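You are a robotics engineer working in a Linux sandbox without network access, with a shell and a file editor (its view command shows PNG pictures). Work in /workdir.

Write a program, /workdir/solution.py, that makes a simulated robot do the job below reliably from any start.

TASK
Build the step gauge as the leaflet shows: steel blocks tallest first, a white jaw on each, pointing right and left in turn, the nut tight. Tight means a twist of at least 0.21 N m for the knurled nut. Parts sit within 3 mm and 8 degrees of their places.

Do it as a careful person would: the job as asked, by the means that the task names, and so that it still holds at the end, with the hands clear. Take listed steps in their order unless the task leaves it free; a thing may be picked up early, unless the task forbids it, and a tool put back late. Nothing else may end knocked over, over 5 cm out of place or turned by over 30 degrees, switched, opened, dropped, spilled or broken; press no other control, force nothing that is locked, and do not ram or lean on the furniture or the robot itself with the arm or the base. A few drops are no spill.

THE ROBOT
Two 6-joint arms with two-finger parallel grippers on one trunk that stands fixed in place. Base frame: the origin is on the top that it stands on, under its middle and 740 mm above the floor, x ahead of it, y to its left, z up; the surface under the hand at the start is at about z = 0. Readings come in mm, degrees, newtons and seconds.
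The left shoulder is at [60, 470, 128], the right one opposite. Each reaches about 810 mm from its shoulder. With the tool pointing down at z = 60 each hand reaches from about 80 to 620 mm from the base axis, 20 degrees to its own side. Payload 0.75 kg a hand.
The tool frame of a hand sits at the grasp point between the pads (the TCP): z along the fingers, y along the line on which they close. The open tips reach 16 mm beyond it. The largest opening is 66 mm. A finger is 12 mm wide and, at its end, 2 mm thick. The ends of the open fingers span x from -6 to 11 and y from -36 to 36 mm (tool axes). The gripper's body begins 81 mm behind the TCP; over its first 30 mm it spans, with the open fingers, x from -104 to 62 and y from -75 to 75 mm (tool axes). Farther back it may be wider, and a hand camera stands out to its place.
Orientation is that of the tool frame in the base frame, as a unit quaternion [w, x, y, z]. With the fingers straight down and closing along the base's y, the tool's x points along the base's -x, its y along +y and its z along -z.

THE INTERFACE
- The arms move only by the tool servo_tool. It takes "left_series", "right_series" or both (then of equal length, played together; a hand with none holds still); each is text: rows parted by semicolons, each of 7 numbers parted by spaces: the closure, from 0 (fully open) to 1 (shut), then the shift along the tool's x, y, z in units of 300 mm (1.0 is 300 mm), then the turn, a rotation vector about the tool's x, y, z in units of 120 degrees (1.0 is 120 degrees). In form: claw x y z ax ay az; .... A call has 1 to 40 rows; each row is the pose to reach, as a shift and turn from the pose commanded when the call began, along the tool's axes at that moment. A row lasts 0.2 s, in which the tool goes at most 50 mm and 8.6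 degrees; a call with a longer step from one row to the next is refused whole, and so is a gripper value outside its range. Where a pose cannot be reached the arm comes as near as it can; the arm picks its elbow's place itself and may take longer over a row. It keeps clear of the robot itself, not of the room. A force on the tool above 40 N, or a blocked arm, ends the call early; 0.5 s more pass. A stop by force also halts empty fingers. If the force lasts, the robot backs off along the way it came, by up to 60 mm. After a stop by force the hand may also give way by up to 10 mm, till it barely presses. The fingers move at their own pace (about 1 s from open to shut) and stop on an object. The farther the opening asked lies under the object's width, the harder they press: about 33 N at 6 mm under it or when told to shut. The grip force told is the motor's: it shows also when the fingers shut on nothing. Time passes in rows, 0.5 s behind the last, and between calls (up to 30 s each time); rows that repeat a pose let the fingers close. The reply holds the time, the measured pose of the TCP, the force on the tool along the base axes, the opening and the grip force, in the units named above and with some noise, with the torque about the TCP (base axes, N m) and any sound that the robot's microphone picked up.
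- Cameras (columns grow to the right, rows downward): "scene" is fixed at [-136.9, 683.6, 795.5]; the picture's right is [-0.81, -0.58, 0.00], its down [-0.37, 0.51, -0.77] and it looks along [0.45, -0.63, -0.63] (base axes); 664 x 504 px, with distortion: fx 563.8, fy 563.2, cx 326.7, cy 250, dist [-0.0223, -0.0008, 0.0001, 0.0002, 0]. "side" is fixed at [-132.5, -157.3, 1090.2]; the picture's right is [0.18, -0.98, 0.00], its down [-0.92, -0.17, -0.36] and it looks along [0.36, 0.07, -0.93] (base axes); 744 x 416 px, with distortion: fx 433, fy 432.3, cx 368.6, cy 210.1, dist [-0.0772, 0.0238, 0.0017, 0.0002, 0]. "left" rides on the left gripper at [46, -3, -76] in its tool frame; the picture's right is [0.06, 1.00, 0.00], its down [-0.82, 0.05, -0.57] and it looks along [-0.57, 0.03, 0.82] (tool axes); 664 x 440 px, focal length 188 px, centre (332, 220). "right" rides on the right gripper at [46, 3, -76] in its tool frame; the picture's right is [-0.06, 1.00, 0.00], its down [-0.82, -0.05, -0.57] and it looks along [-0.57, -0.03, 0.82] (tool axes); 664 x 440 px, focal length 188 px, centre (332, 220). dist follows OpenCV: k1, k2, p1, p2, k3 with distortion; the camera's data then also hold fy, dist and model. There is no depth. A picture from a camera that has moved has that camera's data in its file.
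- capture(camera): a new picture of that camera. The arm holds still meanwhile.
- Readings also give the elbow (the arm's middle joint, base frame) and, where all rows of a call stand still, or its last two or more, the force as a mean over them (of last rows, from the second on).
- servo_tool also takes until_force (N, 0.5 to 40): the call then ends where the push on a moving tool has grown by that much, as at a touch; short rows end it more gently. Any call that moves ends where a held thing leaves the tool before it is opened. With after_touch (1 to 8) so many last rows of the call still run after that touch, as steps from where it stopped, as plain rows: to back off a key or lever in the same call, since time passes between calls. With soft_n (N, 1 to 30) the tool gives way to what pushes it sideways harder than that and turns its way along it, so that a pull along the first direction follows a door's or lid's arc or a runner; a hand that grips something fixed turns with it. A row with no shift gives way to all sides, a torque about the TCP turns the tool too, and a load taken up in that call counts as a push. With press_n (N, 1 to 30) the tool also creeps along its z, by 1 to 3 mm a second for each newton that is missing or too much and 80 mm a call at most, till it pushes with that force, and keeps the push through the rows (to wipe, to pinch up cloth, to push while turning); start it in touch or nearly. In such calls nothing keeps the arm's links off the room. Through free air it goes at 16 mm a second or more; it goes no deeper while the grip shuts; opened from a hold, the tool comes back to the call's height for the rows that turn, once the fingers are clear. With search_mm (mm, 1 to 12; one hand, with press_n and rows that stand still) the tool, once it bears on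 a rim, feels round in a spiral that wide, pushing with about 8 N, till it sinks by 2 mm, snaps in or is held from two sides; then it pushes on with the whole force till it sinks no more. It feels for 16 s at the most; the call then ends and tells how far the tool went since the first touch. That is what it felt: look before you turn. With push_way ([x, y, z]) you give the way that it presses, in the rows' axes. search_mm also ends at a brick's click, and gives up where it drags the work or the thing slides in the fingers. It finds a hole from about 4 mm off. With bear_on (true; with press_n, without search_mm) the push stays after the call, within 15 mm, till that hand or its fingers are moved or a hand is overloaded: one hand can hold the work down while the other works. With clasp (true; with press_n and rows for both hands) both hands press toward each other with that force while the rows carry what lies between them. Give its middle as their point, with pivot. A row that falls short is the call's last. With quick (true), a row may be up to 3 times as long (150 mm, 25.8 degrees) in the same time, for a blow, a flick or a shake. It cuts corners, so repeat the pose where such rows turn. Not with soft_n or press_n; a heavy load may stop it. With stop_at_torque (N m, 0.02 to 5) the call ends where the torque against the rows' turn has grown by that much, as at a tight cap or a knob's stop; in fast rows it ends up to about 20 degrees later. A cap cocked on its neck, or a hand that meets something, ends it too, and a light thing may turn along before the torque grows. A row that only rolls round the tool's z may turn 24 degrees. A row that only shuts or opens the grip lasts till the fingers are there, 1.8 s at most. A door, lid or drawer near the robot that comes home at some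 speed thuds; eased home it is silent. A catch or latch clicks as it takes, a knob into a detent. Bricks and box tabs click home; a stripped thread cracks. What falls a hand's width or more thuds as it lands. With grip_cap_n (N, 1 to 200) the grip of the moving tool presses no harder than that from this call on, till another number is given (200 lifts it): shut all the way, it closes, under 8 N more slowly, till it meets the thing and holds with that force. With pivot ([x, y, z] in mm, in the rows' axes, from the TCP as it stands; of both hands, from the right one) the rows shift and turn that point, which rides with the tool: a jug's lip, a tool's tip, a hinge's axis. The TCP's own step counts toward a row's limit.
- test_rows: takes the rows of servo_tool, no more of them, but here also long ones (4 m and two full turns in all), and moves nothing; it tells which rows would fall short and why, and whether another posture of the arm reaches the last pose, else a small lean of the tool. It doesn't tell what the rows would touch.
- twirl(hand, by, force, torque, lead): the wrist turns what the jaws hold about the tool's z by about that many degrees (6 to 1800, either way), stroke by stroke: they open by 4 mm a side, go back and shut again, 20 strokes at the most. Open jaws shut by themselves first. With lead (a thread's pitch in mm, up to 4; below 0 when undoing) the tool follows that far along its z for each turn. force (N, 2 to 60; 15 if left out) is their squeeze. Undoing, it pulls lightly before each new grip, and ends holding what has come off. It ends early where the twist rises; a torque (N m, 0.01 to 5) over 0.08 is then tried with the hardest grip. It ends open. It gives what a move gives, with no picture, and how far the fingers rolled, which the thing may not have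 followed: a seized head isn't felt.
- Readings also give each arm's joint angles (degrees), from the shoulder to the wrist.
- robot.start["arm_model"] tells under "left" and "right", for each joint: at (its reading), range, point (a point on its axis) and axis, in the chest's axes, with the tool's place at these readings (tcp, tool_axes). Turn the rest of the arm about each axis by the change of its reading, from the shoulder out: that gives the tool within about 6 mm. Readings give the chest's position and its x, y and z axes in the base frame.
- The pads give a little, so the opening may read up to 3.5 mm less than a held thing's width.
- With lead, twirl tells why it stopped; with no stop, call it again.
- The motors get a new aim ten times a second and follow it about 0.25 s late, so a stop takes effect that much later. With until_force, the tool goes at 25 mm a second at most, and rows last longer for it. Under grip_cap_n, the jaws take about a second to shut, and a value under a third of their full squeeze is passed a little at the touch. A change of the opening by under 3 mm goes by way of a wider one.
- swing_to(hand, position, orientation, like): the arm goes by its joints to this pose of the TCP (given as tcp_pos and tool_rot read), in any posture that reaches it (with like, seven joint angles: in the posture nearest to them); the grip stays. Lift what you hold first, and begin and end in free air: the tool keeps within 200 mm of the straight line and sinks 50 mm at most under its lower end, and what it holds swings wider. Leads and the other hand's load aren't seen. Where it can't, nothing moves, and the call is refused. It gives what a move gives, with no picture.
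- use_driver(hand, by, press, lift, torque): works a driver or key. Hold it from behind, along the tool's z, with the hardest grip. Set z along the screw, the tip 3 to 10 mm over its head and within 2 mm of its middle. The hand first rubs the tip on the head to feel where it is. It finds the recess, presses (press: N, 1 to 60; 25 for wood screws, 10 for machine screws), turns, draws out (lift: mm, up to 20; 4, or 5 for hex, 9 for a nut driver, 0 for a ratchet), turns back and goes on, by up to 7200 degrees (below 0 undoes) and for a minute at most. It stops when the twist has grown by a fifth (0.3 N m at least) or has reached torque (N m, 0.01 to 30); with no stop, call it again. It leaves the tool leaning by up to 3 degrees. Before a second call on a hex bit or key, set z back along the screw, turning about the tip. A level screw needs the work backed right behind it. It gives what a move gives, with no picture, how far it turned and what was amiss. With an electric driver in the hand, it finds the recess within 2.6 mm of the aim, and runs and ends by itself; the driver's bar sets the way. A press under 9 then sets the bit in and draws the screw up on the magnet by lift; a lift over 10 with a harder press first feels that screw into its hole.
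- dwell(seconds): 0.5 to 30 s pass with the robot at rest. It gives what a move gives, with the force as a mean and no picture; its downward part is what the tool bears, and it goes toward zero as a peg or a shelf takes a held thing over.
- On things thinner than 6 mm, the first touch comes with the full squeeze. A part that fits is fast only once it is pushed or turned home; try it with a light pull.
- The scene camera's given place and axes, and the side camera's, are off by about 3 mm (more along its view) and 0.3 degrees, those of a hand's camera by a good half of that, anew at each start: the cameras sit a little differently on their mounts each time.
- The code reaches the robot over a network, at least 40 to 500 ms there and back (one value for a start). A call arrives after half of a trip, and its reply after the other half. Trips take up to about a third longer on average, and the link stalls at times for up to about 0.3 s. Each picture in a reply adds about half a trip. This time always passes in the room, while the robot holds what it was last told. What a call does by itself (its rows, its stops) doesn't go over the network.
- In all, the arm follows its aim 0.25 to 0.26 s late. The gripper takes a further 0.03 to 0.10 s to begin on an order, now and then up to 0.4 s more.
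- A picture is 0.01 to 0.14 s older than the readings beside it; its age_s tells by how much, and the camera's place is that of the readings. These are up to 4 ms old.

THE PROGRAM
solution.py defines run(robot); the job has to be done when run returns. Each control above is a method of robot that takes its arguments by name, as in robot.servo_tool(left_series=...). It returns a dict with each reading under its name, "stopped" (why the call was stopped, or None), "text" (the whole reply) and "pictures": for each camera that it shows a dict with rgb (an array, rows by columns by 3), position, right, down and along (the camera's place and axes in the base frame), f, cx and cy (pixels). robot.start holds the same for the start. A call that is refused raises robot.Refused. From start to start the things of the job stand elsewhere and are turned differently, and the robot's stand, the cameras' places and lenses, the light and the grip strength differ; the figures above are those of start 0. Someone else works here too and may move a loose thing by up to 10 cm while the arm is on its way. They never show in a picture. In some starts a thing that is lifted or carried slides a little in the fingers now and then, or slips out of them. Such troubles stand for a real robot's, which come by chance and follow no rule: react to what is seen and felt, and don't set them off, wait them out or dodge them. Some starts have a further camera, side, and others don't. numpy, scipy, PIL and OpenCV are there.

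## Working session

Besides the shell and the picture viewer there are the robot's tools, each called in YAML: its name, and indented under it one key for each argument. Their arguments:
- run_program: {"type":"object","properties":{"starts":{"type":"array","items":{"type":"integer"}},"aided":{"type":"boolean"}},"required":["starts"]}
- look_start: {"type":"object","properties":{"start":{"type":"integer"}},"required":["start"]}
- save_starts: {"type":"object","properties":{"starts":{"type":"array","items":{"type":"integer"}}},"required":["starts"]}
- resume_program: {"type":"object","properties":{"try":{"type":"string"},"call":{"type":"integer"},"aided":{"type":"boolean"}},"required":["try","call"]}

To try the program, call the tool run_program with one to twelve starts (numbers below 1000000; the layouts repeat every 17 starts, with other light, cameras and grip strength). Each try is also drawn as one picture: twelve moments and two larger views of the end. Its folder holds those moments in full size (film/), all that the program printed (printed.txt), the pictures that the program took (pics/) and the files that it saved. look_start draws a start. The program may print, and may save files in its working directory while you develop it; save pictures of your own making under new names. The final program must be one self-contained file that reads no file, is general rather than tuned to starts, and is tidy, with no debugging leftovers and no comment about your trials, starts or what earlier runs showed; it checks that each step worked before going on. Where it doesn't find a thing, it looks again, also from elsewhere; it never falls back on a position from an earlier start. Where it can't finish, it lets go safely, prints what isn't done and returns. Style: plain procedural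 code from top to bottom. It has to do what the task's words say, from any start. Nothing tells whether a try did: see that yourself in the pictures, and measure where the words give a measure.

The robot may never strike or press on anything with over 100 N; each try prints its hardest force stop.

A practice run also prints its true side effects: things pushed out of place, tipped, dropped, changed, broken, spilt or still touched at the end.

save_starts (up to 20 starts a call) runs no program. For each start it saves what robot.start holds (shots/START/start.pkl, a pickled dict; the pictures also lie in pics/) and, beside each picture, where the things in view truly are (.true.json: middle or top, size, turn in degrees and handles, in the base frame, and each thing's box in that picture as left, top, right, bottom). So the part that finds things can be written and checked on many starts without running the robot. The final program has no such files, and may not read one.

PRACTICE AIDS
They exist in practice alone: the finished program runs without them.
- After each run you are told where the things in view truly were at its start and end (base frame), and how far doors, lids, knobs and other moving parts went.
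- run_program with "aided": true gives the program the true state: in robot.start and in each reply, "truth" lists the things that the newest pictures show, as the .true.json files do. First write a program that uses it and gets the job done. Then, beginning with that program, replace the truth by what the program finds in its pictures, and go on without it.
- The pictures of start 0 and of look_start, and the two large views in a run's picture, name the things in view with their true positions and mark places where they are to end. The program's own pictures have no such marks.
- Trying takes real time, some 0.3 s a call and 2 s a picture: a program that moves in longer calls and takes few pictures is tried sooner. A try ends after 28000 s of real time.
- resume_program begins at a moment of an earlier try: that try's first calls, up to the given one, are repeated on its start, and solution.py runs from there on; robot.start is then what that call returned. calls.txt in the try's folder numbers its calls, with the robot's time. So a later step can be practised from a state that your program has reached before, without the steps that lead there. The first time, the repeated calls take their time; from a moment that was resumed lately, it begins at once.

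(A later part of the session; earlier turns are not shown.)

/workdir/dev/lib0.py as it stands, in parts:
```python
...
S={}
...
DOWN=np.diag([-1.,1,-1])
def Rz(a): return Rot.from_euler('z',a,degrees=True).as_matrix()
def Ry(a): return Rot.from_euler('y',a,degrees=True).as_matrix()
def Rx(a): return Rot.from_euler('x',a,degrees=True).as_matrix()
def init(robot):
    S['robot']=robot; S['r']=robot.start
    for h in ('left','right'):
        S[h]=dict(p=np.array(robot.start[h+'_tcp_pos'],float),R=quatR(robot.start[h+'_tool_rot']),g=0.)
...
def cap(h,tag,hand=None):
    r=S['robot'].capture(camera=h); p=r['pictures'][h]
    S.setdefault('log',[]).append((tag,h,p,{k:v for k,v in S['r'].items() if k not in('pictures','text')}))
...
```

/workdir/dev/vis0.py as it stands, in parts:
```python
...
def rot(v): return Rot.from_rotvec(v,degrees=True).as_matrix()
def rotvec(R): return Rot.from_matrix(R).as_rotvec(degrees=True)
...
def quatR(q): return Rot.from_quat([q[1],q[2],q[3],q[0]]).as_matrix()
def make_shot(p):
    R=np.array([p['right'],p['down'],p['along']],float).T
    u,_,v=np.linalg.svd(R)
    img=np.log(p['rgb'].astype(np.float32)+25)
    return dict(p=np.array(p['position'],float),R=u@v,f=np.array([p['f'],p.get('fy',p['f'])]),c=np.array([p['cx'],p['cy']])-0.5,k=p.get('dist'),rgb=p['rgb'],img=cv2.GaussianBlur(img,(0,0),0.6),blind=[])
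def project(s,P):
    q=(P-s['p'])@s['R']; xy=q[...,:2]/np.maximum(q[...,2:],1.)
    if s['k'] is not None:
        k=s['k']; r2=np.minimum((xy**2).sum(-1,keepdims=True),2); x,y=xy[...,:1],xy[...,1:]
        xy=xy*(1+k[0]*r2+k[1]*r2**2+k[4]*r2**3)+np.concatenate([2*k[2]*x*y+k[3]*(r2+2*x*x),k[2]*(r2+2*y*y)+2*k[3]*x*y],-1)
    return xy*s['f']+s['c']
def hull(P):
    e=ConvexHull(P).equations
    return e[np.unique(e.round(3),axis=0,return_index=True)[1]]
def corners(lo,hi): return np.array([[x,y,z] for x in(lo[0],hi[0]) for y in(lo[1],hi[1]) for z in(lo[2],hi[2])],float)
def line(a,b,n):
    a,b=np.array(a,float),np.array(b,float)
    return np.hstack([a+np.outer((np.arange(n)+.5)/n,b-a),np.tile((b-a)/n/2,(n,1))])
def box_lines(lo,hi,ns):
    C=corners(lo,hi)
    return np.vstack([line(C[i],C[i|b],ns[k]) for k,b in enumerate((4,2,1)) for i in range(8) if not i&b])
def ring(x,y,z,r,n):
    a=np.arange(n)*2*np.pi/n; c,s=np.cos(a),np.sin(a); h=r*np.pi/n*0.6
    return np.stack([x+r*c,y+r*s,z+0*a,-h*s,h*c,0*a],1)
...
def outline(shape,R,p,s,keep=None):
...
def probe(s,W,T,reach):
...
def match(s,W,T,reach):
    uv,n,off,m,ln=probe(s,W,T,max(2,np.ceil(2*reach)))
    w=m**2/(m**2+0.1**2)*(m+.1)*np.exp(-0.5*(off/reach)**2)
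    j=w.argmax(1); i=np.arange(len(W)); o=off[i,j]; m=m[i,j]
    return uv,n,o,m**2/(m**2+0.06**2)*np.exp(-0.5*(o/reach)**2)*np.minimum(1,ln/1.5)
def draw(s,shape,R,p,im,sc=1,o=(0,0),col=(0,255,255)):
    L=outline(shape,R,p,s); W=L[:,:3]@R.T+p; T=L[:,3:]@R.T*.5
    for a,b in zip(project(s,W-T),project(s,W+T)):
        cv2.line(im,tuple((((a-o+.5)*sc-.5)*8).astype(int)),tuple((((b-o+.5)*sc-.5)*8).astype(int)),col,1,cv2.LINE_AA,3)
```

View /workdir/dev/v.png

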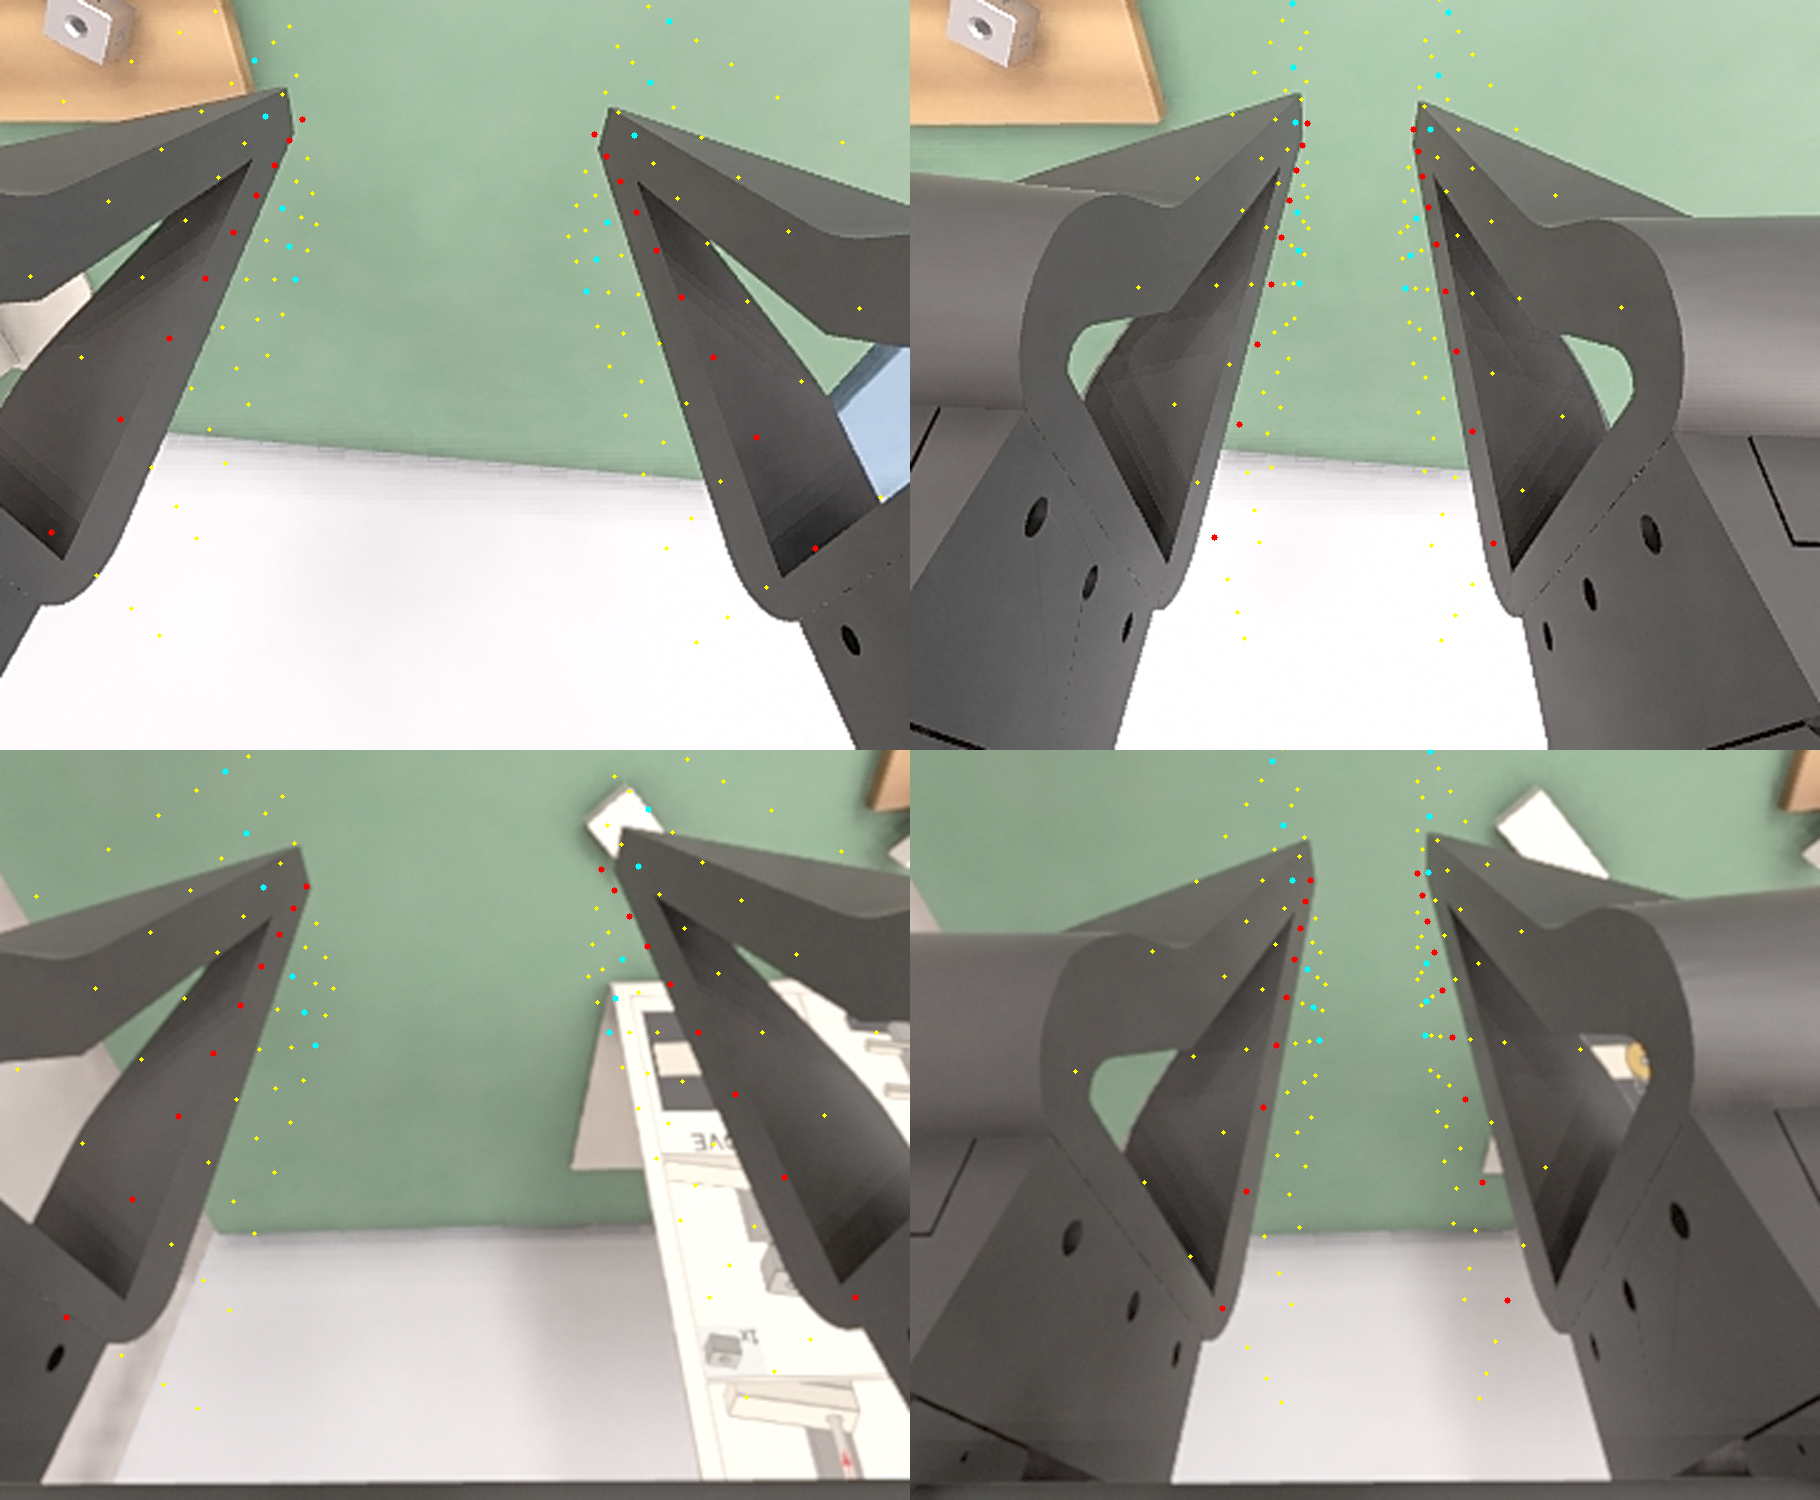

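```bash
cd /workdir; cat > dev/fitfing.py <<'E'
import sys; sys.path.insert(0,'dev')
from vis0 import *
from scipy.optimize import least_squares
shots=[];W=[]
def add(pic,r,h):
    s=make_shot(pic); R=quatR(r[h+'_tool_rot']); p=np.array(r[h+'_tcp_pos'])
    s['p']=(s['p']-p)@R; s['R']=R.T@s['R']; s['img']=cv2.GaussianBlur(s['rgb'].astype(np.float32)/80,(0,0),.6); shots.append(s); W.append(r[h+'_gripper_width'])
L=pickle.load(open('runs/005_start0/log.pkl','rb'))
F=[l for l in L if l[0]=='fing']
for l in(F[0],F[1]): add(l[2],l[3],l[1])
def hit(s,uv,y):
    uv=np.array(uv)/2.5+[150,140]-.5; d=s['R']@np.r_[(uv-s['c'])/s['f'],1]; return s['p']+d*(y-s['p'][1])/d[1]
A=[(288,88),(294,133),(112,545),(52,195),(252,158),(63,560),(88,275),(0,148)]
B=[(609,108),(599,148),(737,565),(843,236),(637,180),(783,578),(828,335),(909,205)]
A2=[(301,97),(308,138),(168,540),(66,210),(272,166),(126,549),(83,305),(0,168)]
B2=[(622,78),(614,118),(812,535),(862,167),(657,149),(842,533),(850,270),(909,150)]
for k in range(8): print(hit(shots[0],A[k],-33),hit(shots[0],B[k],33),hit(shots[1],A2[k],-33),hit(shots[1],B2[k],33))
G=np.array([np.mean([hit(shots[0],A[k],-33),hit(shots[0],B[k],33),hit(shots[1],A2[k],-33),hit(shots[1],B2[k],33)],0)[[0,2]] for k in range(8)])
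shots=[];W=[]
for i in range(17):
    st=pickle.load(open(f'shots/{i}/start.pkl','rb'))
    for h in('left','right'): add(st['pictures'][h],st,h)
def lines(G,w):
    out=[]
    for sg in(-1,1):
        P=np.c_[G[:,0],np.full(len(G),sg*w/2),G[:,1]]
        out+=[line(P[0],P[1],3),line(P[1],P[2],14),line(P[4],P[5],10),line(P[4],P[6],6),line(P[0],P[7],10)]
    return np.vstack(out)
X=np.zeros((len(shots),6))
def cam(s,x): return dict(s,R=rot(x[:3])@s['R'],p=s['p']+x[3:])
for reach in(4,4,3,3,2,2,1.5,1,1):
    D=[]
    for k,(s,w) in enumerate(zip(shots,W)):
        l=lines(G,w); c=cam(s,X[k]); uv,n,o,wt=match(c,l[:,:3],l[:,3:],reach); D.append((uv+n*o[:,None],n,np.sqrt(wt)))
        f=lambda x,G=G,k=k: np.r_[D[k][2]*((project(cam(shots[k],x),lines(G,W[k])[:,:3])-D[k][0])*D[k][1]).sum(1),x[:3]*4,x[3:]*.3]
        X[k]=least_squares(f,X[k],loss='soft_l1',f_scale=.4,max_nfev=6).x
    if reach<3:
        X-=X.mean(0); G0=G.copy()
        f=lambda g: np.concatenate([D[k][2]*((project(cam(shots[k],X[k]),lines(g.reshape(-1,2),W[k])[:,:3])-D[k][0])*D[k][1]).sum(1) for k in range(len(shots))]+[(g-G0.ravel())*.5])
        r=least_squares(f,G.ravel(),loss='soft_l1',f_scale=.4,max_nfev=6); G=r.x.reshape(-1,2); print(np.median(abs(r.fun)))
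print(G.round(1).tolist()); print(X.std(0)); P=np.array([cam(s,x)['p'] for s,x in zip(shots,X)]); P0=np.array([s['p'] for s in shots])
for k in(0,1): print('true',P[k::2].mean(0),P[k::2].std(0),'given',P0[k::2].mean(0),P0[k::2].std(0), rotvec(shots[k]['R']))
print(X[:6])
E
time python3 dev/fitfing.py
```

```text
[  9.72 -33.    13.86] [ 8.44 33.   15.56] [  8.   -33.    23.14] [12.79 33.   11.18]
[ -0.05 -33.    13.35] [-0.91 33.   15.21] [ -0.92 -33.    20.82] [ 3.95 33.   12.4 ]
[ -9.92 -33.   -57.51] [-13.67  33.   -57.01] [-13.21 -33.   -53.41] [ -5.1   33.   -57.35]
[ 24.16 -33.   -45.02] [ 23.65  33.   -45.08] [ 24.14 -33.   -41.  ] [ 26.61  33.   -44.41]
[  6.49 -33.    -8.51] [ 4.51 33.   -6.32] [  4.37 -33.    -0.37] [ 8.96 33.   -9.6 ]
[ -3.5  -33.   -60.79] [ -6.57  33.   -60.23] [ -6.64 -33.   -56.46] [ -0.69  33.   -58.76]
[ 15.8  -33.   -45.56] [ 15.81  33.   -49.28] [ 16.18 -33.   -44.98] [ 19.05  33.   -47.7 ]
[ 29.52 -33.   -46.96] [ 29.09  33.   -48.06] [ 30.21 -33.   -43.77] [ 29.57  33.   -47.08]
0.6735827066220113
0.42110562262882406
0.3766305663080381
0.35103880795626397
0.343453274620132
[[9.1, 15.1], [-1.2, 15.3], [-13.1, -55.3], [24.6, -43.9], [4.7, -6.5], [-5.1, -57.3], [15.8, -47.6], [27.4, -42.8]]
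[0.28 0.14 0.66 1.14 1.32 3.55]
true [ 46.49  -2.66 -75.34] [1.4  1.82 4.08] given [ 46.59  -2.87 -76.4 ] [0.71 0.8  0.16] [-28.14 -26.34  83.74]
true [ 46.61   2.57 -76.48] [0.91 0.82 2.48] given [ 46.51   2.77 -75.42] [0.3  0.39 0.17] [-26.91 -28.35  90.33]
[[ 0.29 -0.03 -0.19 -0.44  0.87  0.55]
 [ 0.13 -0.18  0.2  -1.54 -1.75 -1.49]
 [ 0.2   0.09 -0.06  1.    0.52 -1.16]
 [-0.26 -0.21  0.19 -0.92 -0.22 -3.24]
 [ 0.11 -0.03 -1.92 -0.88 -3.97  7.56]
 [-0.27 -0.19  0.18 -0.01 -0.2  -0.1 ]]
real	0m10.441s
user	0m11.062s
sys	0m0.522s
```

```bash
cd /workdir; cat > dev/kin0.py <<'E'
def rot(v): return Rot.from_rotvec(v,degrees=True).as_matrix()
SH={'left':np.array([60,470,128.]),'right':np.array([60,-470,128.])}
UP,FO,HA=305.94,300.,200.
def fk(h,q):
    A=Rz(q[0]); e=SH[h]+A@Ry(q[1]+11.31)@[0,0,UP]; F=A@Ry(q[1]+q[2]); w=e+F[:,2]*FO
    R=F@Rz(q[3])@Ry(q[4])@Rz(q[5]); return w+R[:,2]*HA,R
def ik(h,p,R):
    w=p-R[:,2]*HA-SH[h]; d=np.linalg.norm(w)
    if d>UP+FO-.1: return None
    a=np.degrees(np.arctan2(w[1],w[0])); t=np.degrees(np.arctan2(np.hypot(w[0],w[1]),w[2]))
    u=t-np.degrees(np.arccos((UP**2+d*d-FO**2)/(2*UP*d))); f=t+np.degrees(np.arccos((FO**2+d*d-UP**2)/(2*FO*d)))
    M=(Rz(a)@Ry(f)).T@R
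    return np.array([a,u-11.31,f-u+11.31,np.degrees(np.arctan2(M[1,2],M[0,2])),np.degrees(np.arccos(M[2,2])),np.degrees(np.arctan2(M[2,1],-M[2,0]))])
E
cat dev/lib0.py dev/kin0.py > solution.py; cat >> solution.py <<'E'
def jmove(h,q1):
    c=S[h]; q0=ik(h,c['p'],c['R']); n=int(np.clip(np.ceil(abs(q1-q0).sum()/7),3,80))
    qs=[q0+(q1-q0)*k/n for k in range(1,n+1)]
    for i in range(0,n,40):
        rows=[]
        for q in qs[i:i+40]:
            p,R=fk(h,q); rows.append([0,*(c['R'].T@(p-c['p'])/300),*(np.degrees(Rot.from_matrix(c['R'].T@R).as_rotvec())/120)])
        r=S['robot'].servo_tool(**{h+'_series':';'.join(' '.join('%.5f'%x for x in r) for r in rows)})
        c.update(p=p,R=R); S['r']=r
        if r['stopped'] or 'short' in r['text']: print(r['text'])
    return q1-q0
def run(robot):
    init(robot)
    b=[t for t in robot.start['truth'] if 'base' in t['name']][0]; B=np.array(b['centre']); B[2]=0
    rng=np.random.default_rng(int(B[0]))
    park={h:ik(h,np.array([300,SH[h][1],300]),DOWN) for h in SH}
    for h in SH: jmove(h,park[h])
    out=[]
    for h in SH:
        k=0
        while k<12:
            d=SH[h]-B; a=np.degrees(np.arctan2(-d[1],-d[0]))
            R=Rz(a+rng.uniform(-60,60))@Ry(-rng.uniform(0,35))@Rx(rng.uniform(-15,15))@DOWN@Rz(rng.uniform(-100,100))
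            p=B+[rng.uniform(-120,80),rng.uniform(-200,200),rng.uniform(200,270)]
            q=ik(h,p,R)
            if q is None or q[2]<32 or q[4]>120 or p[0]<120 or p[0]>330 or (p-R[:,2]*200)[0]<130: continue
            v=R.T@(B+[0,0,60]-p)-[46,0,-76]; v/=np.linalg.norm(v)
            if not(-0.45<v[0]<0.15 and abs(v[1])<.35): continue
            k+=1
            dq=jmove(h,q); r1=S['r']; S['r']=robot.dwell(seconds=8 if k%3==0 else .5); cap(h,'b')
            out.append((h,q,dq,[{a:b for a,b in r.items() if a.startswith(h) or a=='t'} for r in(r1,S['r'])],S['log'][-1][2]))
        jmove(h,park[h])
    pickle.dump((b,out),open('cal.pkl','wb'))
E
```

```text
(no output)
```

run_program:
  starts: [0,1,2,6]
  aided: true

```text
start 0: the program ran to its end; ended at 252 s after 76 calls; force stops 0; side effects: none; picture: runs/006_start0/film.png
truly, at the start (base frame, mm): step gauge base middle [249.0, -37.0, 78.0], turned -7.0 degrees; thirty millimetre block middle [367.0, 75.0, 27.0], turned 154.0 degrees; ceramic jaw middle [173.0, -325.0, 5.0], turned -32.0 degrees; twenty-four millimetre block middle [158.0, 200.0, 12.0], turned -124.0 degrees; ceramic jaw middle [215.0, -188.0, 21.0], turned 85.0 degrees; eighteen millimetre block middle [368.0, 168.0, 21.0], turned 152.0 degrees; ceramic jaw middle [379.0, -325.0, 5.0], turned -138.0 degrees; twelve millimetre block middle [125.0, 5.0, 6.0], turned -142.0 degrees; ceramic jaw middle [357.0, -179.0, 17.0], turned -26.0 degrees; knurled nut middle [246.0, -401.0, 9.0], turned -143.0 degrees; jaw board middle [256.0, -177.0, 8.0], turned -84.0 degrees; block board middle [353.0, 146.0, 6.0], turned -83.0 degrees
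truly, at the end (base frame, mm): step gauge base middle [249.0, -37.0, 78.0], turned -7.0 degrees; thirty millimetre block middle [367.0, 75.0, 27.0], turned 154.0 degrees; ceramic jaw middle [173.0, -325.0, 5.0], turned -32.0 degrees; twenty-four millimetre block middle [158.0, 200.0, 12.0], turned -124.0 degrees; ceramic jaw middle [215.0, -188.0, 21.0], turned 85.0 degrees; eighteen millimetre block middle [368.0, 168.0, 21.0], turned 152.0 degrees; ceramic jaw middle [379.0, -325.0, 5.0], turned -138.0 degrees; twelve millimetre block middle [125.0, 5.0, 6.0], turned -142.0 degrees; ceramic jaw middle [357.0, -179.0, 17.0], turned -26.0 degrees; knurled nut middle [246.0, -401.0, 9.0], turned -143.0 degrees; jaw board middle [256.0, -177.0, 8.0], turned -84.0 degrees; block board middle [353.0, 146.0, 6.0], turned -83.0 degrees

start 1: the program ran to its end; ended at 245 s after 78 calls; force stops 0; side effects: none; picture: runs/006_start1/film.png
truly, at the start (base frame, mm): step gauge base middle [192.0, 52.0, 78.0], turned -148.0 degrees; thirty millimetre block middle [410.0, 155.0, 27.0], turned -130.0 degrees; ceramic jaw middle [200.0, -163.0, 5.0], turned -15.0 degrees; twenty-four millimetre block middle [252.0, 280.0, 12.0], turned -98.0 degrees; ceramic jaw middle [291.0, -75.0, 5.0], turned -12.0 degrees; eighteen millimetre block middle [401.0, 231.0, 21.0], turned 116.0 degrees; ceramic jaw middle [379.0, -64.0, 5.0], turned 158.0 degrees; twelve millimetre block middle [253.0, 152.0, 6.0], turned 43.0 degrees; ceramic jaw middle [451.0, -138.0, 16.0], turned 116.0 degrees; knurled nut middle [433.0, -291.0, 9.0], turned -15.0 degrees; step gauge leaflet middle [605.0, 17.0, 133.0], turned -87.0 degrees; jaw board middle [356.0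, -177.0, 8.0], turned -94.0 degrees; block board middle [367.0, 226.0, 6.0], turned -93.0 degrees
truly, at the end (base frame, mm): step gauge base middle [192.0, 52.0, 78.0], turned -148.0 degrees; thirty millimetre block middle [410.0, 155.0, 27.0], turned -130.0 degrees; ceramic jaw middle [200.0, -163.0, 5.0], turned -15.0 degrees; twenty-four millimetre block middle [252.0, 280.0, 12.0], turned -98.0 degrees; ceramic jaw middle [291.0, -75.0, 5.0], turned -12.0 degrees; eighteen millimetre block middle [401.0, 231.0, 21.0], turned 116.0 degrees; ceramic jaw middle [379.0, -64.0, 5.0], turned 158.0 degrees; twelve millimetre block middle [253.0, 152.0, 6.0], turned 43.0 degrees; ceramic jaw middle [451.0, -138.0, 16.0], turned 116.0 degrees; knurled nut middle [433.0, -291.0, 9.0], turned -15.0 degrees; block board middle [367.0, 226.0, 6.0], turned -93.0 degrees; jaw board middle [356.0, -177.0, 8.0], turned -94.0 degrees

start 2: the program ran to its end; ended at 202 s after 76 calls; force stops 0; side effects: none; picture: runs/006_start2/film.png
truly, at the start (base frame, mm): step gauge base middle [236.0, 18.0, 78.0], turned 22.0 degrees; thirty millimetre block middle [327.0, 240.0, 27.0], turned -78.0 degrees; ceramic jaw middle [131.0, -238.0, 17.0], turned 30.0 degrees; twenty-four millimetre block middle [141.0, 309.0, 12.0], turned -129.0 degrees; ceramic jaw middle [159.0, -101.0, 9.0], turned -117.0 degrees; eighteen millimetre block middle [328.0, 306.0, 21.0], turned 59.0 degrees; ceramic jaw middle [268.0, -158.0, 18.0], turned -155.0 degrees; twelve millimetre block middle [92.0, 148.0, 6.0], turned -174.0 degrees; ceramic jaw middle [400.0, -237.0, 5.0], turned 125.0 degrees; knurled nut middle [26.0, -229.0, 9.0], turned -179.0 degrees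; jaw board middle [170.0, -189.0, 8.0], turned -83.0 degrees; block board middle [284.0, 263.0, 6.0], turned -72.0 degrees
truly, at the end (base frame, mm): step gauge base middle [236.0, 18.0, 78.0], turned 22.0 degrees; thirty millimetre block middle [327.0, 240.0, 27.0], turned -78.0 degrees; ceramic jaw middle [131.0, -238.0, 17.0], turned 30.0 degrees; twenty-four millimetre block middle [141.0, 309.0, 12.0], turned -129.0 degrees; ceramic jaw middle [159.0, -101.0, 9.0], turned -117.0 degrees; eighteen millimetre block middle [328.0, 306.0, 21.0], turned 59.0 degrees; ceramic jaw middle [268.0, -158.0, 18.0], turned -155.0 degrees; twelve millimetre block middle [92.0, 148.0, 6.0], turned -174.0 degrees; ceramic jaw middle [400.0, -237.0, 5.0], turned 125.0 degrees; knurled nut middle [26.0, -229.0, 9.0], turned -179.0 degrees; block board middle [284.0, 263.0, 6.0], turned -72.0 degrees; jaw board middle [170.0, -189.0, 8.0], turned -83.0 degrees

start 6: the program ran to its end; ended at 248 s after 78 calls; force stops 0; side effects: none; picture: runs/006_start6/film.png
truly, at the start (base frame, mm): step gauge base middle [211.0, -17.0, 78.0], turned -59.0 degrees; thirty millimetre block middle [315.0, 135.0, 15.0], turned 133.0 degrees; ceramic jaw middle [271.0, -231.0, 17.0], turned 161.0 degrees; twenty-four millimetre block middle [151.0, 203.0, 24.0], turned -131.0 degrees; ceramic jaw middle [349.0, -149.0, 5.0], turned 155.0 degrees; eighteen millimetre block middle [410.0, 318.0, 9.0], turned 114.0 degrees; ceramic jaw middle [409.0, -264.0, 20.0], turned -50.0 degrees; twelve millimetre block middle [213.0, 202.0, 18.0], turned 155.0 degrees; ceramic jaw middle [444.0, -141.0, 5.0], turned 174.0 degrees; knurled nut middle [113.0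, -157.0, 9.0], turned -87.0 degrees; block board middle [223.0, 184.0, 6.0], turned -58.0 degrees; jaw board middle [350.0, -230.0, 8.0], turned -90.0 degrees; step gauge leaflet middle [611.0, 12.0, 133.0], turned -96.0 degrees
truly, at the end (base frame, mm): step gauge base middle [211.0, -17.0, 78.0], turned -59.0 degrees; thirty millimetre block middle [315.0, 135.0, 15.0], turned 133.0 degrees; ceramic jaw middle [271.0, -231.0, 17.0], turned 161.0 degrees; twenty-four millimetre block middle [151.0, 203.0, 24.0], turned -131.0 degrees; ceramic jaw middle [349.0, -149.0, 5.0], turned 155.0 degrees; eighteen millimetre block middle [410.0, 318.0, 9.0], turned 114.0 degrees; ceramic jaw middle [409.0, -264.0, 20.0], turned -50.0 degrees; twelve millimetre block middle [213.0, 202.0, 18.0], turned 155.0 degrees; ceramic jaw middle [444.0, -141.0, 5.0], turned 174.0 degrees; knurled nut middle [113.0, -157.0, 9.0], turned -87.0 degrees; jaw board middle [350.0, -230.0, 8.0], turned -90.0 degrees; block board middle [223.0, 184.0, 6.0], turned -58.0 degrees
```

```bash
ls /workdir/runs
```

```text
002_start1
003_start12
004_start12
005_start0
006_start0
006_start1
006_start2
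006_start6
```

```bash
cd /workdir; cat > dev/cal1.py <<'E'
import sys; sys.path.insert(0,'dev')
from vis0 import *
def Ry(a): return rot([0,a,0])
exec(open('dev/kin0.py').read())
rows=[]
for n in(0,1,2,6):
    b,out=pickle.load(open(f'runs/006_start{n}/cal.pkl','rb'))
    for h,q,dq,rs,pic in out:
        Q=[ik(h,np.array(r[h+'_tcp_pos']),quatR(r[h+'_tool_rot'])) for r in rs]
        J=np.array(rs[1][h+'_joint angles'])[[0,1,3,4,5,6]]
        rows.append((n,h,q,dq,Q[0]-q,Q[1]-q,rs[1]['t']-rs[0]['t'],J))
for r in rows[:12]: print(r[2].round(0),r[7].round(0),np.sign(r[3]).astype(int),r[4],r[5],round(r[6]))
def grav(q):
    p,R=fk('left',np.r_[0,q[1:]]); F=Ry(q[1]+q[2]); z=R[:,2]
    ax4=F[:,2]; ax5=(F@Rz(q[3]))[:,1]; m=np.cross(z,[0,0,-1.]); mx=np.cross(R[:,0],[0,0,-1.])
    return np.sin(np.radians(q[1]+11.31)),np.sin(np.radians(q[1]+q[2])),m[1],m@ax4,m@ax5,mx@z
for j in range(6):
  for n in(0,1,2,6):
    rr=[r for r in rows if r[0]==n and abs(r[3][j])>2]
    G=np.array([grav(r[2]) for r in rr]); cols={0:[],1:[0,1,2],2:[1,2],3:[3],4:[4],5:[5]}[j]
    A=np.c_[[np.sign(r[3][j]) for r in rr],G[:,cols]]; y=np.array([r[4][j] for r in rr])
    c=np.linalg.lstsq(A,y,rcond=None)[0]; print('joint',j,'start',n,c,'res',(A@c-y).std().round(2),end=' | ')
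  print()
E
python3 dev/cal1.py
```

```text
[-67.  -2.  98.   7.  51.  59.] [ 67.  -2.  98.  -8.  51. -59.] [-1  1  1  1 -1  1] [-0.26 -0.07  0.2   0.98  0.44 -0.54] [-0.25  0.1   0.05  1.07  0.56 -0.51] 1
[-62. -17. 112.  -8.  55.  99.] [ 62. -16. 112.   7.  54. -99.] [ 1 -1  1 -1  1  1] [-0.53  0.71  0.06  1.09 -0.43 -0.41] [-0.56  0.72  0.07  1.16 -0.31 -0.45] 1
[-45. -14. 104. -23.  66.   9.] [ 46. -14. 104.  21.  66.  -9.] [ 1  1 -1 -1  1 -1] [-0.69 -0.18  0.69  1.28 -0.33 -0.38] [-0.63 -0.11  0.37  1.22 -0.21 -0.39] 9
[-71.   7.  91.  20.  57.  25.] [ 71.   7.  92. -21.  57. -25.] [-1  1 -1  1 -1  1] [-0.18 -0.13  1.05  0.89  0.19 -0.47] [-0.19 -0.1   1.    1.06  0.13 -0.46] 1
[-75.   9.  77.  -1.  61.  82.] [ 76.  10.  78.  -0.  61. -81.] [-1  1 -1 -1  1  1] [-0.22 -0.03  1.13  1.1  -0.18 -0.3 ] [-0.25  0.    1.07  1.12 -0.15 -0.34] 1
[-75.   4.  88.  17.  72. -31.] [ 75.   5.  88. -18.  72.  31.] [ 1 -1  1  1  1 -1] [-0.6   1.2   0.15  0.74  0.2  -0.19] [-0.45  1.02  0.17  0.64  0.25 -0.25] 9
[ -74.   16.   76.   21.   73. -135.] [ 75.  16.  77. -22.  73. 136.] [ 1  1 -1  1  1 -1] [-0.46  0.08  1.1   0.87 -0.26 -0.23] [-0.4   0.1   0.96  0.74 -0.2  -0.11] 1
[-55.  30.  50. -14.  96. -24.] [55. 30. 50. 13. 96. 24.] [ 1  1 -1 -1  1  1] [-0.42  0.14  0.36  0.93 -0.03 -0.28] [-0.42  0.17  0.3   0.92  0.01 -0.29] 1
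[ -80.   26.   52.    4.   87. -105.] [ 81.  28.  53.  -5.  87. 105.] [-1 -1  1  1 -1 -1] [-0.31  1.53  0.62  0.62 -0.04  0.05] [-0.34  1.26  0.82  0.65 -0.2  -0.09] 9
[-70.  -1.  92.  11.  62.  24.] [ 71.   0.  92. -13.  62. -23.] [ 1 -1  1  1 -1  1] [-0.65  1.3  -0.09  1.13  0.38 -1.07] [-0.63  1.27 -0.07  1.11  0.39 -1.04] 1
[-53.  -4.  99. -32.  72. 115.] [  54.   -4.   99.   30.   72. -115.] [ 1 -1  1 -1  1  1] [-0.52  0.76  0.15  1.15 -0.76 -0.36] [-0.48  0.69  0.25  1.04 -0.71 -0.3 ] 1
[-54.  -4.  94. -26.  69.  58.] [ 54.  -4.  95.  25.  69. -58.] [-1  1 -1  1 -1 -1] [-0.2   0.62  0.8   0.96  0.23  0.04] [-0.29  0.44  0.63  1.09 -0.04  0.  ] 9
joint 0 start 0 [-0.15] res 0.35 | joint 0 start 1 [-0.05] res 0.17 | joint 0 start 2 [-0.18] res 0.33 | joint 0 start 6 [-0.11] res 0.19 | 
joint 1 start 0 [-0.63  1.33  0.2   0.16] res 0.18 | joint 1 start 1 [-0.69  1.48 -0.67  1.18] res 0.32 | joint 1 start 2 [-0.67  1.2   0.05  0.97] res 0.18 | joint 1 start 6 [-0.79  1.64 -0.3   0.26] res 0.3 | 
joint 2 start 0 [-0.27 -0.01  1.12] res 0.36 | joint 2 start 1 [-0.31  0.3  -0.12] res 0.32 | joint 2 start 2 [-0.29  0.15 -0.52] res 0.4 | joint 2 start 6 [-0.45  0.01  0.95] res 0.2 | 
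joint 3 start 0 [0.07 1.04] res 0.84 | joint 3 start 1 [-0.07  0.75] res 0.32 | joint 3 start 2 [0.13 3.17] res 0.6 | joint 3 start 6 [0.07 2.19] res 0.38 | 
joint 4 start 0 [-0.12  0.22] res 0.34 | joint 4 start 1 [-0.06 -0.03] res 0.22 | joint 4 start 2 [-0.22  0.43] res 0.2 | joint 4 start 6 [-0.2  -0.19] res 0.16 | 
joint 5 start 0 [-0.23  0.19] res 0.36 | joint 5 start 1 [-0.14  0.18] res 0.18 | joint 5 start 2 [-0.22 -0.32] res 0.32 | joint 5 start 6 [-0.29 -0.08] res 0.28 | 
```

```bash
cd /workdir; cat > dev/cal2.py <<'E'
import sys; sys.path.insert(0,'dev')
from vis0 import *
import vis0
from scipy.optimize import least_squares
def Ry(a): return rot([0,a,0])
exec(open('dev/kin0.py').read())
def base():
    t,y0,y1,w,top,r,zt,ch,chz,x0=20,12.6,22.5,11,144.3,3,143.5,2.7,7,2.2
    ln=[box_lines([-60,-37.5,0],[60,37.5,t],(14,9,2))]
    for x in(-w,w):
        ln+=[line([x,y0,t],[x,y0,top-chz],14),line([x,y1,t],[x,y1,top],14),line([x,y0+ch,top],[x,y1,top],2),line([x,y0,top-chz],[x,y0+ch,top],1),line([x,y0,t],[x,y1,t],2)]
    ln+=[line([-w,y1,top],[w,y1,top],5),line([-w,y0+ch,top],[w,y0+ch,top],5),ring(0,0,156,x0,10),ring(0,0,zt,r,8)]
    a=np.arange(12)*np.pi/6
    return dict(lines=np.vstack(ln),posts=[(r,t,zt,14),(r,zt,155,4)],solids=[hull(corners([-60,-37.5,0],[60,37.5,t])),hull([[x,y,z] for x in(-w,w) for y,z in((y0,t),(y1,t),(y1,top),(y0+ch,top),(y0,top-chz))]),hull([[r*np.cos(b),r*np.sin(b),z] for b in a for z in(t,155)])])
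sh=base()
def fingers(w):
    return [hull([[x,sg*(w/2+y),z] for x,z,ys in((-3,18,(-2,4)),(11,18,(-2,4)),(-17,-60,(-2,24)),(30,-45,(-2,24)),(30,-62,(-2,24))) for y in ys]) for sg in(-1,1)]
def moved(pl,R,p): n=pl[:,:3]@R.T; return np.c_[n,pl[:,3]-n@p]
def fit(s,R,p,reaches):
    for reach in reaches:
        l=outline(sh,R,p,s); W=l[:,:3]@R.T+p; uv,n,o,w=match(s,W,l[:,3:]@R.T,reach)
        J=np.stack([((project(s,W+e*.1)-uv)*n).sum(1)/.1 for e in np.eye(3)],1)
        A=np.c_[np.cross(W-s['p'],J)*np.pi/180,J]; x=np.zeros(6)
        for k in range(4):
            ww=w/(1+((o-A@x)/(.4*reach))**2); x=np.linalg.solve((A.T*ww)@A+np.diag([.05]*3+[.01]*3),(A.T*ww)@o)
        D=rot(x[:3]); R=D@R; p=D@(p-s['p'])+s['p']+x[3:]
    return R,p,w.mean()
res=[];ims=[]
for n in(0,1,2,6):
    b,out=pickle.load(open(f'runs/006_start{n}/cal.pkl','rb'))
    R0=Rz(b['yaw']); p0=np.array(b['centre'])*[1,1,0]
    for h,q,dq,rs,pic in out:
        s=make_shot(pic); Rt=quatR(rs[1][h+'_tool_rot']); pt=np.array(rs[1][h+'_tcp_pos'])
        s['img']=cv2.GaussianBlur(np.sqrt(s['rgb'].astype(np.float32)+10)/4.5,(0,0),.6)
        s['blind']=[moved(f,Rt,pt) for f in fingers(66)]
        C=[]
        for a in np.arange(-7,7.1,1.):
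            for c in np.arange(-7,7.1,1.):
                D=rot(s['R']@[a,c,0]); R=D@R0; p=D@(p0-s['p'])+s['p']; l=outline(sh,R,p,s)
                uv,nn,off,m,ln=probe(s,l[:,:3]@R.T+p,l[:,3:]@R.T,2); C.append((np.minimum(m.max(1),.25).mean(),R,p))
        C.sort(key=lambda c:-c[0])
        R,p,sc=max((fit(s,c[1],c[2],[5,4,3,3,2,2,1.5,1,1]) for c in C[:10]),key=lambda f:f[2])
        D=R0@R.T; Rc=D@s['R']; pc=D@(s['p']-p)+p0
        res.append((n,h,ik(h,pt,Rt),dq,Rc,pc,Rt.T@s['R'],(s['p']-pt)@Rt,sc))
        im=s['rgb'][:,:,::-1].copy(); draw(s,sh,R,p,im); ims.append(im[20:320,200:464])
print(np.array([r[-1] for r in res]))
pickle.dump(res,open('dev/cal2.pkl','wb'))
E
time python3 dev/cal2.py
cat > dev/cal3.py <<'E'
import sys; sys.path.insert(0,'dev')
from vis0 import *
from scipy.optimize import least_squares
def Ry(a): return rot([0,a,0])
exec(open('dev/kin0.py').read())
res=pickle.load(open('dev/cal2.pkl','rb'))
def grav(q):
    p,R=fk('left',np.r_[0,q[1:]]); F=Ry(q[1]+q[2]); z=R[:,2]
    ax4=F[:,2]; ax5=(F@Rz(q[3]))[:,1]; m=np.cross(z,[0,0,-1.]); mx=np.cross(R[:,0],[0,0,-1.])
    return np.sin(np.radians(q[1]+11.31)),np.sin(np.radians(q[1]+q[2])),m[1],m@ax4,m@ax5,mx@z
for n in(0,1,2,6):
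  for h in('left','right'):
    rr=[r for r in res if r[0]==n and r[1]==h and r[-1]>.5]
    def f(x,mode):
        o=[]
        for _,_,q,dq,Rc,pc,Rm,pm,sc in rr:
            g=grav(q); d=x[:6].copy()
            if mode>0: d+=[0,x[9]*g[0],0,x[10]*g[3],x[11]*g[4],x[12]*g[5]]
            if mode>1: d+=x[13:19]*np.sign(dq)
            p,R=fk(h,q+d); o.append(np.r_[rotvec(Rc@(R@Rm).T)*2,pc-p-R@(pm+x[6:9])])
        return np.r_[np.ravel(o),x*.1]
    for mode in(0,1,2):
        r=least_squares(f,np.zeros(19),args=(mode,),loss='soft_l1'); e=r.fun[:-19].reshape(-1,6)
        print(n,h,len(rr),'off',r.x[:6].round(1),'cam',r.x[6:9].round(1),r.x[9:[9,13,19][mode]].round(1),'rms rot %.2f pos %.2f'%(np.sqrt((e[:,:3]**2).sum(1).mean())/2,np.sqrt((e[:,3:]**2).sum(1).mean())))
E
python3 dev/cal3.py
```

```text
[0.76 0.79 0.81 0.76 0.69 0.81 0.67 0.74 0.76 0.8  0.76 0.77 0.77 0.62 0.69 0.77 0.86 0.62 0.53 0.74 0.61 0.68 0.56 0.79 0.74 0.8  0.65 0.8  0.6  0.76 0.7
 0.78 0.57 0.68 0.76 0.78 0.73 0.73 0.81 0.8  0.73 0.8  0.77 0.8  0.7  0.81 0.79 0.76 0.73 0.72 0.77 0.75 0.71 0.7  0.64 0.81 0.74 0.77 0.54 0.7  0.79 0.69
 0.73 0.74 0.75 0.68 0.76 0.73 0.76 0.74 0.77 0.77 0.71 0.64 0.75 0.78 0.63 0.68 0.84 0.74 0.78 0.67 0.81 0.62 0.7  0.81 0.74 0.77 0.77 0.64 0.71 0.77 0.57
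 0.75 0.49 0.73]
0 left 12 off [ 1.3 -0.2  0.6 -3.1 -0.3  0.5] cam [ 1.5  1.9 -2.2] [] rms rot 0.43 pos 2.03
0 left 12 off [ 1.4 -0.4  0.7 -3.1 -0.1  0.5] cam [ 1.6  1.8 -2. ] [ 0.5 -0.1 -0.6 -0.1] rms rot 0.42 pos 1.81
0 left 12 off [ 1.3 -0.5  0.6 -3.1 -0.2  0.5] cam [ 1.8  1.7 -1.7] [ 0.6  0.3 -0.2  0.2  0.1  0.   0.1  0.2  0.1  0.1] rms rot 0.41 pos 1.55
0 right 12 off [-1.6  0.2 -0.1  1.4  2.1 -2.8] cam [-0.1  0.5 -5.6] [] rms rot 1.19 pos 7.42
0 right 12 off [-1.6  0.4  0.   1.4  2.  -2.8] cam [-0.2  0.5 -6.5] [-0.3 -0.2 -0.5 -0.7] rms rot 1.21 pos 7.45
0 right 12 off [-1.7  0.4 -0.4  1.4  2.2 -2.8] cam [ 0.1  0.7 -5.3] [ 0.   0.2  0.6 -0.5  0.2  0.1  0.3  0.2  0.3  0.1] rms rot 1.15 pos 7.43
1 left 12 off [-0.7  0.8 -0.5  3.   0.3  1.6] cam [ 1.5  1.8 -3.4] [] rms rot 1.87 pos 12.05
1 left 12 off [-0.7  1.  -0.2  3.2  0.   1.6] cam [ 1.6  1.8 -5.4] [-0.3 -1.2 -0.8 -0.4] rms rot 1.82 pos 11.89
1 left 12 off [-0.7  1.  -0.2  3.2  0.1  1.6] cam [ 1.7  2.  -5.4] [-0.5 -0.9 -1.1 -0.4  0.   0.1  0.   0.1 -0.1  0. ] rms rot 1.85 pos 11.78
1 right 12 off [-0.3  0.2 -0.4 -1.7  1.9 -2.1] cam [-0.2  0.5 -3.8] [] rms rot 0.42 pos 2.13
1 right 12 off [-0.2  0.4 -0.1 -1.8  1.8 -2.2] cam [-0.3  0.5 -6. ] [-0.3 -0.9 -0.8 -0.8] rms rot 0.43 pos 2.02
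1 right 12 off [-0.3  0.5 -0.1 -1.8  1.9 -2.2] cam [-0.2  0.4 -6.5] [-0.4 -1.  -1.5 -0.8  0.2  0.   0.   0.  -0.1  0. ] rms rot 0.48 pos 1.44
2 left 12 off [ 0.7 -0.2  0.  -1.8  0.  -0.9] cam [ 2.3 -0.1 -2.6] [] rms rot 0.57 pos 2.90
2 left 12 off [ 0.7 -0.4  0.  -1.8  0.1 -0.9] cam [ 2.2  0.1 -2. ] [ 0.3  0.5 -0.1 -0.2] rms rot 0.60 pos 2.80
2 left 12 off [ 0.7 -0.4 -0.1 -1.8  0.3 -0.9] cam [ 2.2  0.1 -0.9] [ 0.1  0.6  0.2  0.4  0.1  0.1  0.1  0.1 -0.1  0.1] rms rot 0.58 pos 2.70
2 right 12 off [-2.5  0.2 -0.2  3.1  3.4  0.2] cam [-0.9  0.  -4.6] [] rms rot 1.04 pos 4.46
2 right 12 off [-2.5  0.2  0.   3.   3.4  0.2] cam [-0.9  0.1 -5.6] [ 0.  -1.2 -1.  -0. ] rms rot 1.06 pos 4.39
2 right 12 off [-2.5  0.  -0.1  2.9  3.7  0.2] cam [-1.2  0.3 -5. ] [ 0.4 -0.2 -2.5  0.6 -0.1  0.   0.2  0.1 -0.2  0.3] rms rot 1.05 pos 4.15
6 left 12 off [-1.8  0.3  0.2  4.7 -0.9  0.7] cam [ 1.4 -1.7 -3.6] [] rms rot 1.05 pos 5.88
6 left 12 off [-1.8  0.   0.   4.6 -0.7  0.8] cam [ 1.3 -1.7 -1.9] [0.4 1.4 0.3 0.2] rms rot 1.04 pos 5.81
6 left 12 off [-1.8  0.1 -0.2  4.6 -0.7  0.8] cam [ 1.5 -2.  -1.8] [ 0.3  0.5  0.4  0.3 -0.  -0.  -0.2 -0.2 -0.  -0. ] rms rot 1.10 pos 5.27
6 right 11 off [ 1.3 -0.3  0.4 -1.6 -2.3  2.4] cam [0.4 1.2 1.2] [] rms rot 0.68 pos 3.39
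6 right 11 off [ 1.3 -0.6  0.3 -1.6 -2.2  2.4] cam [0.3 1.2 2.2] [ 0.5  0.5 -0.1  0.1] rms rot 0.67 pos 3.22
6 right 11 off [ 1.3 -0.6  0.  -1.6 -2.   2.4] cam [0.2 1.1 3.8] [ 0.3  0.6  0.5  0.1  0.1  0.2  0.1  0.1  0.1 -0.2] rms rot 0.67 pos 2.78
real	0m57.092s
user	0m56.690s
sys	0m0.412s
```

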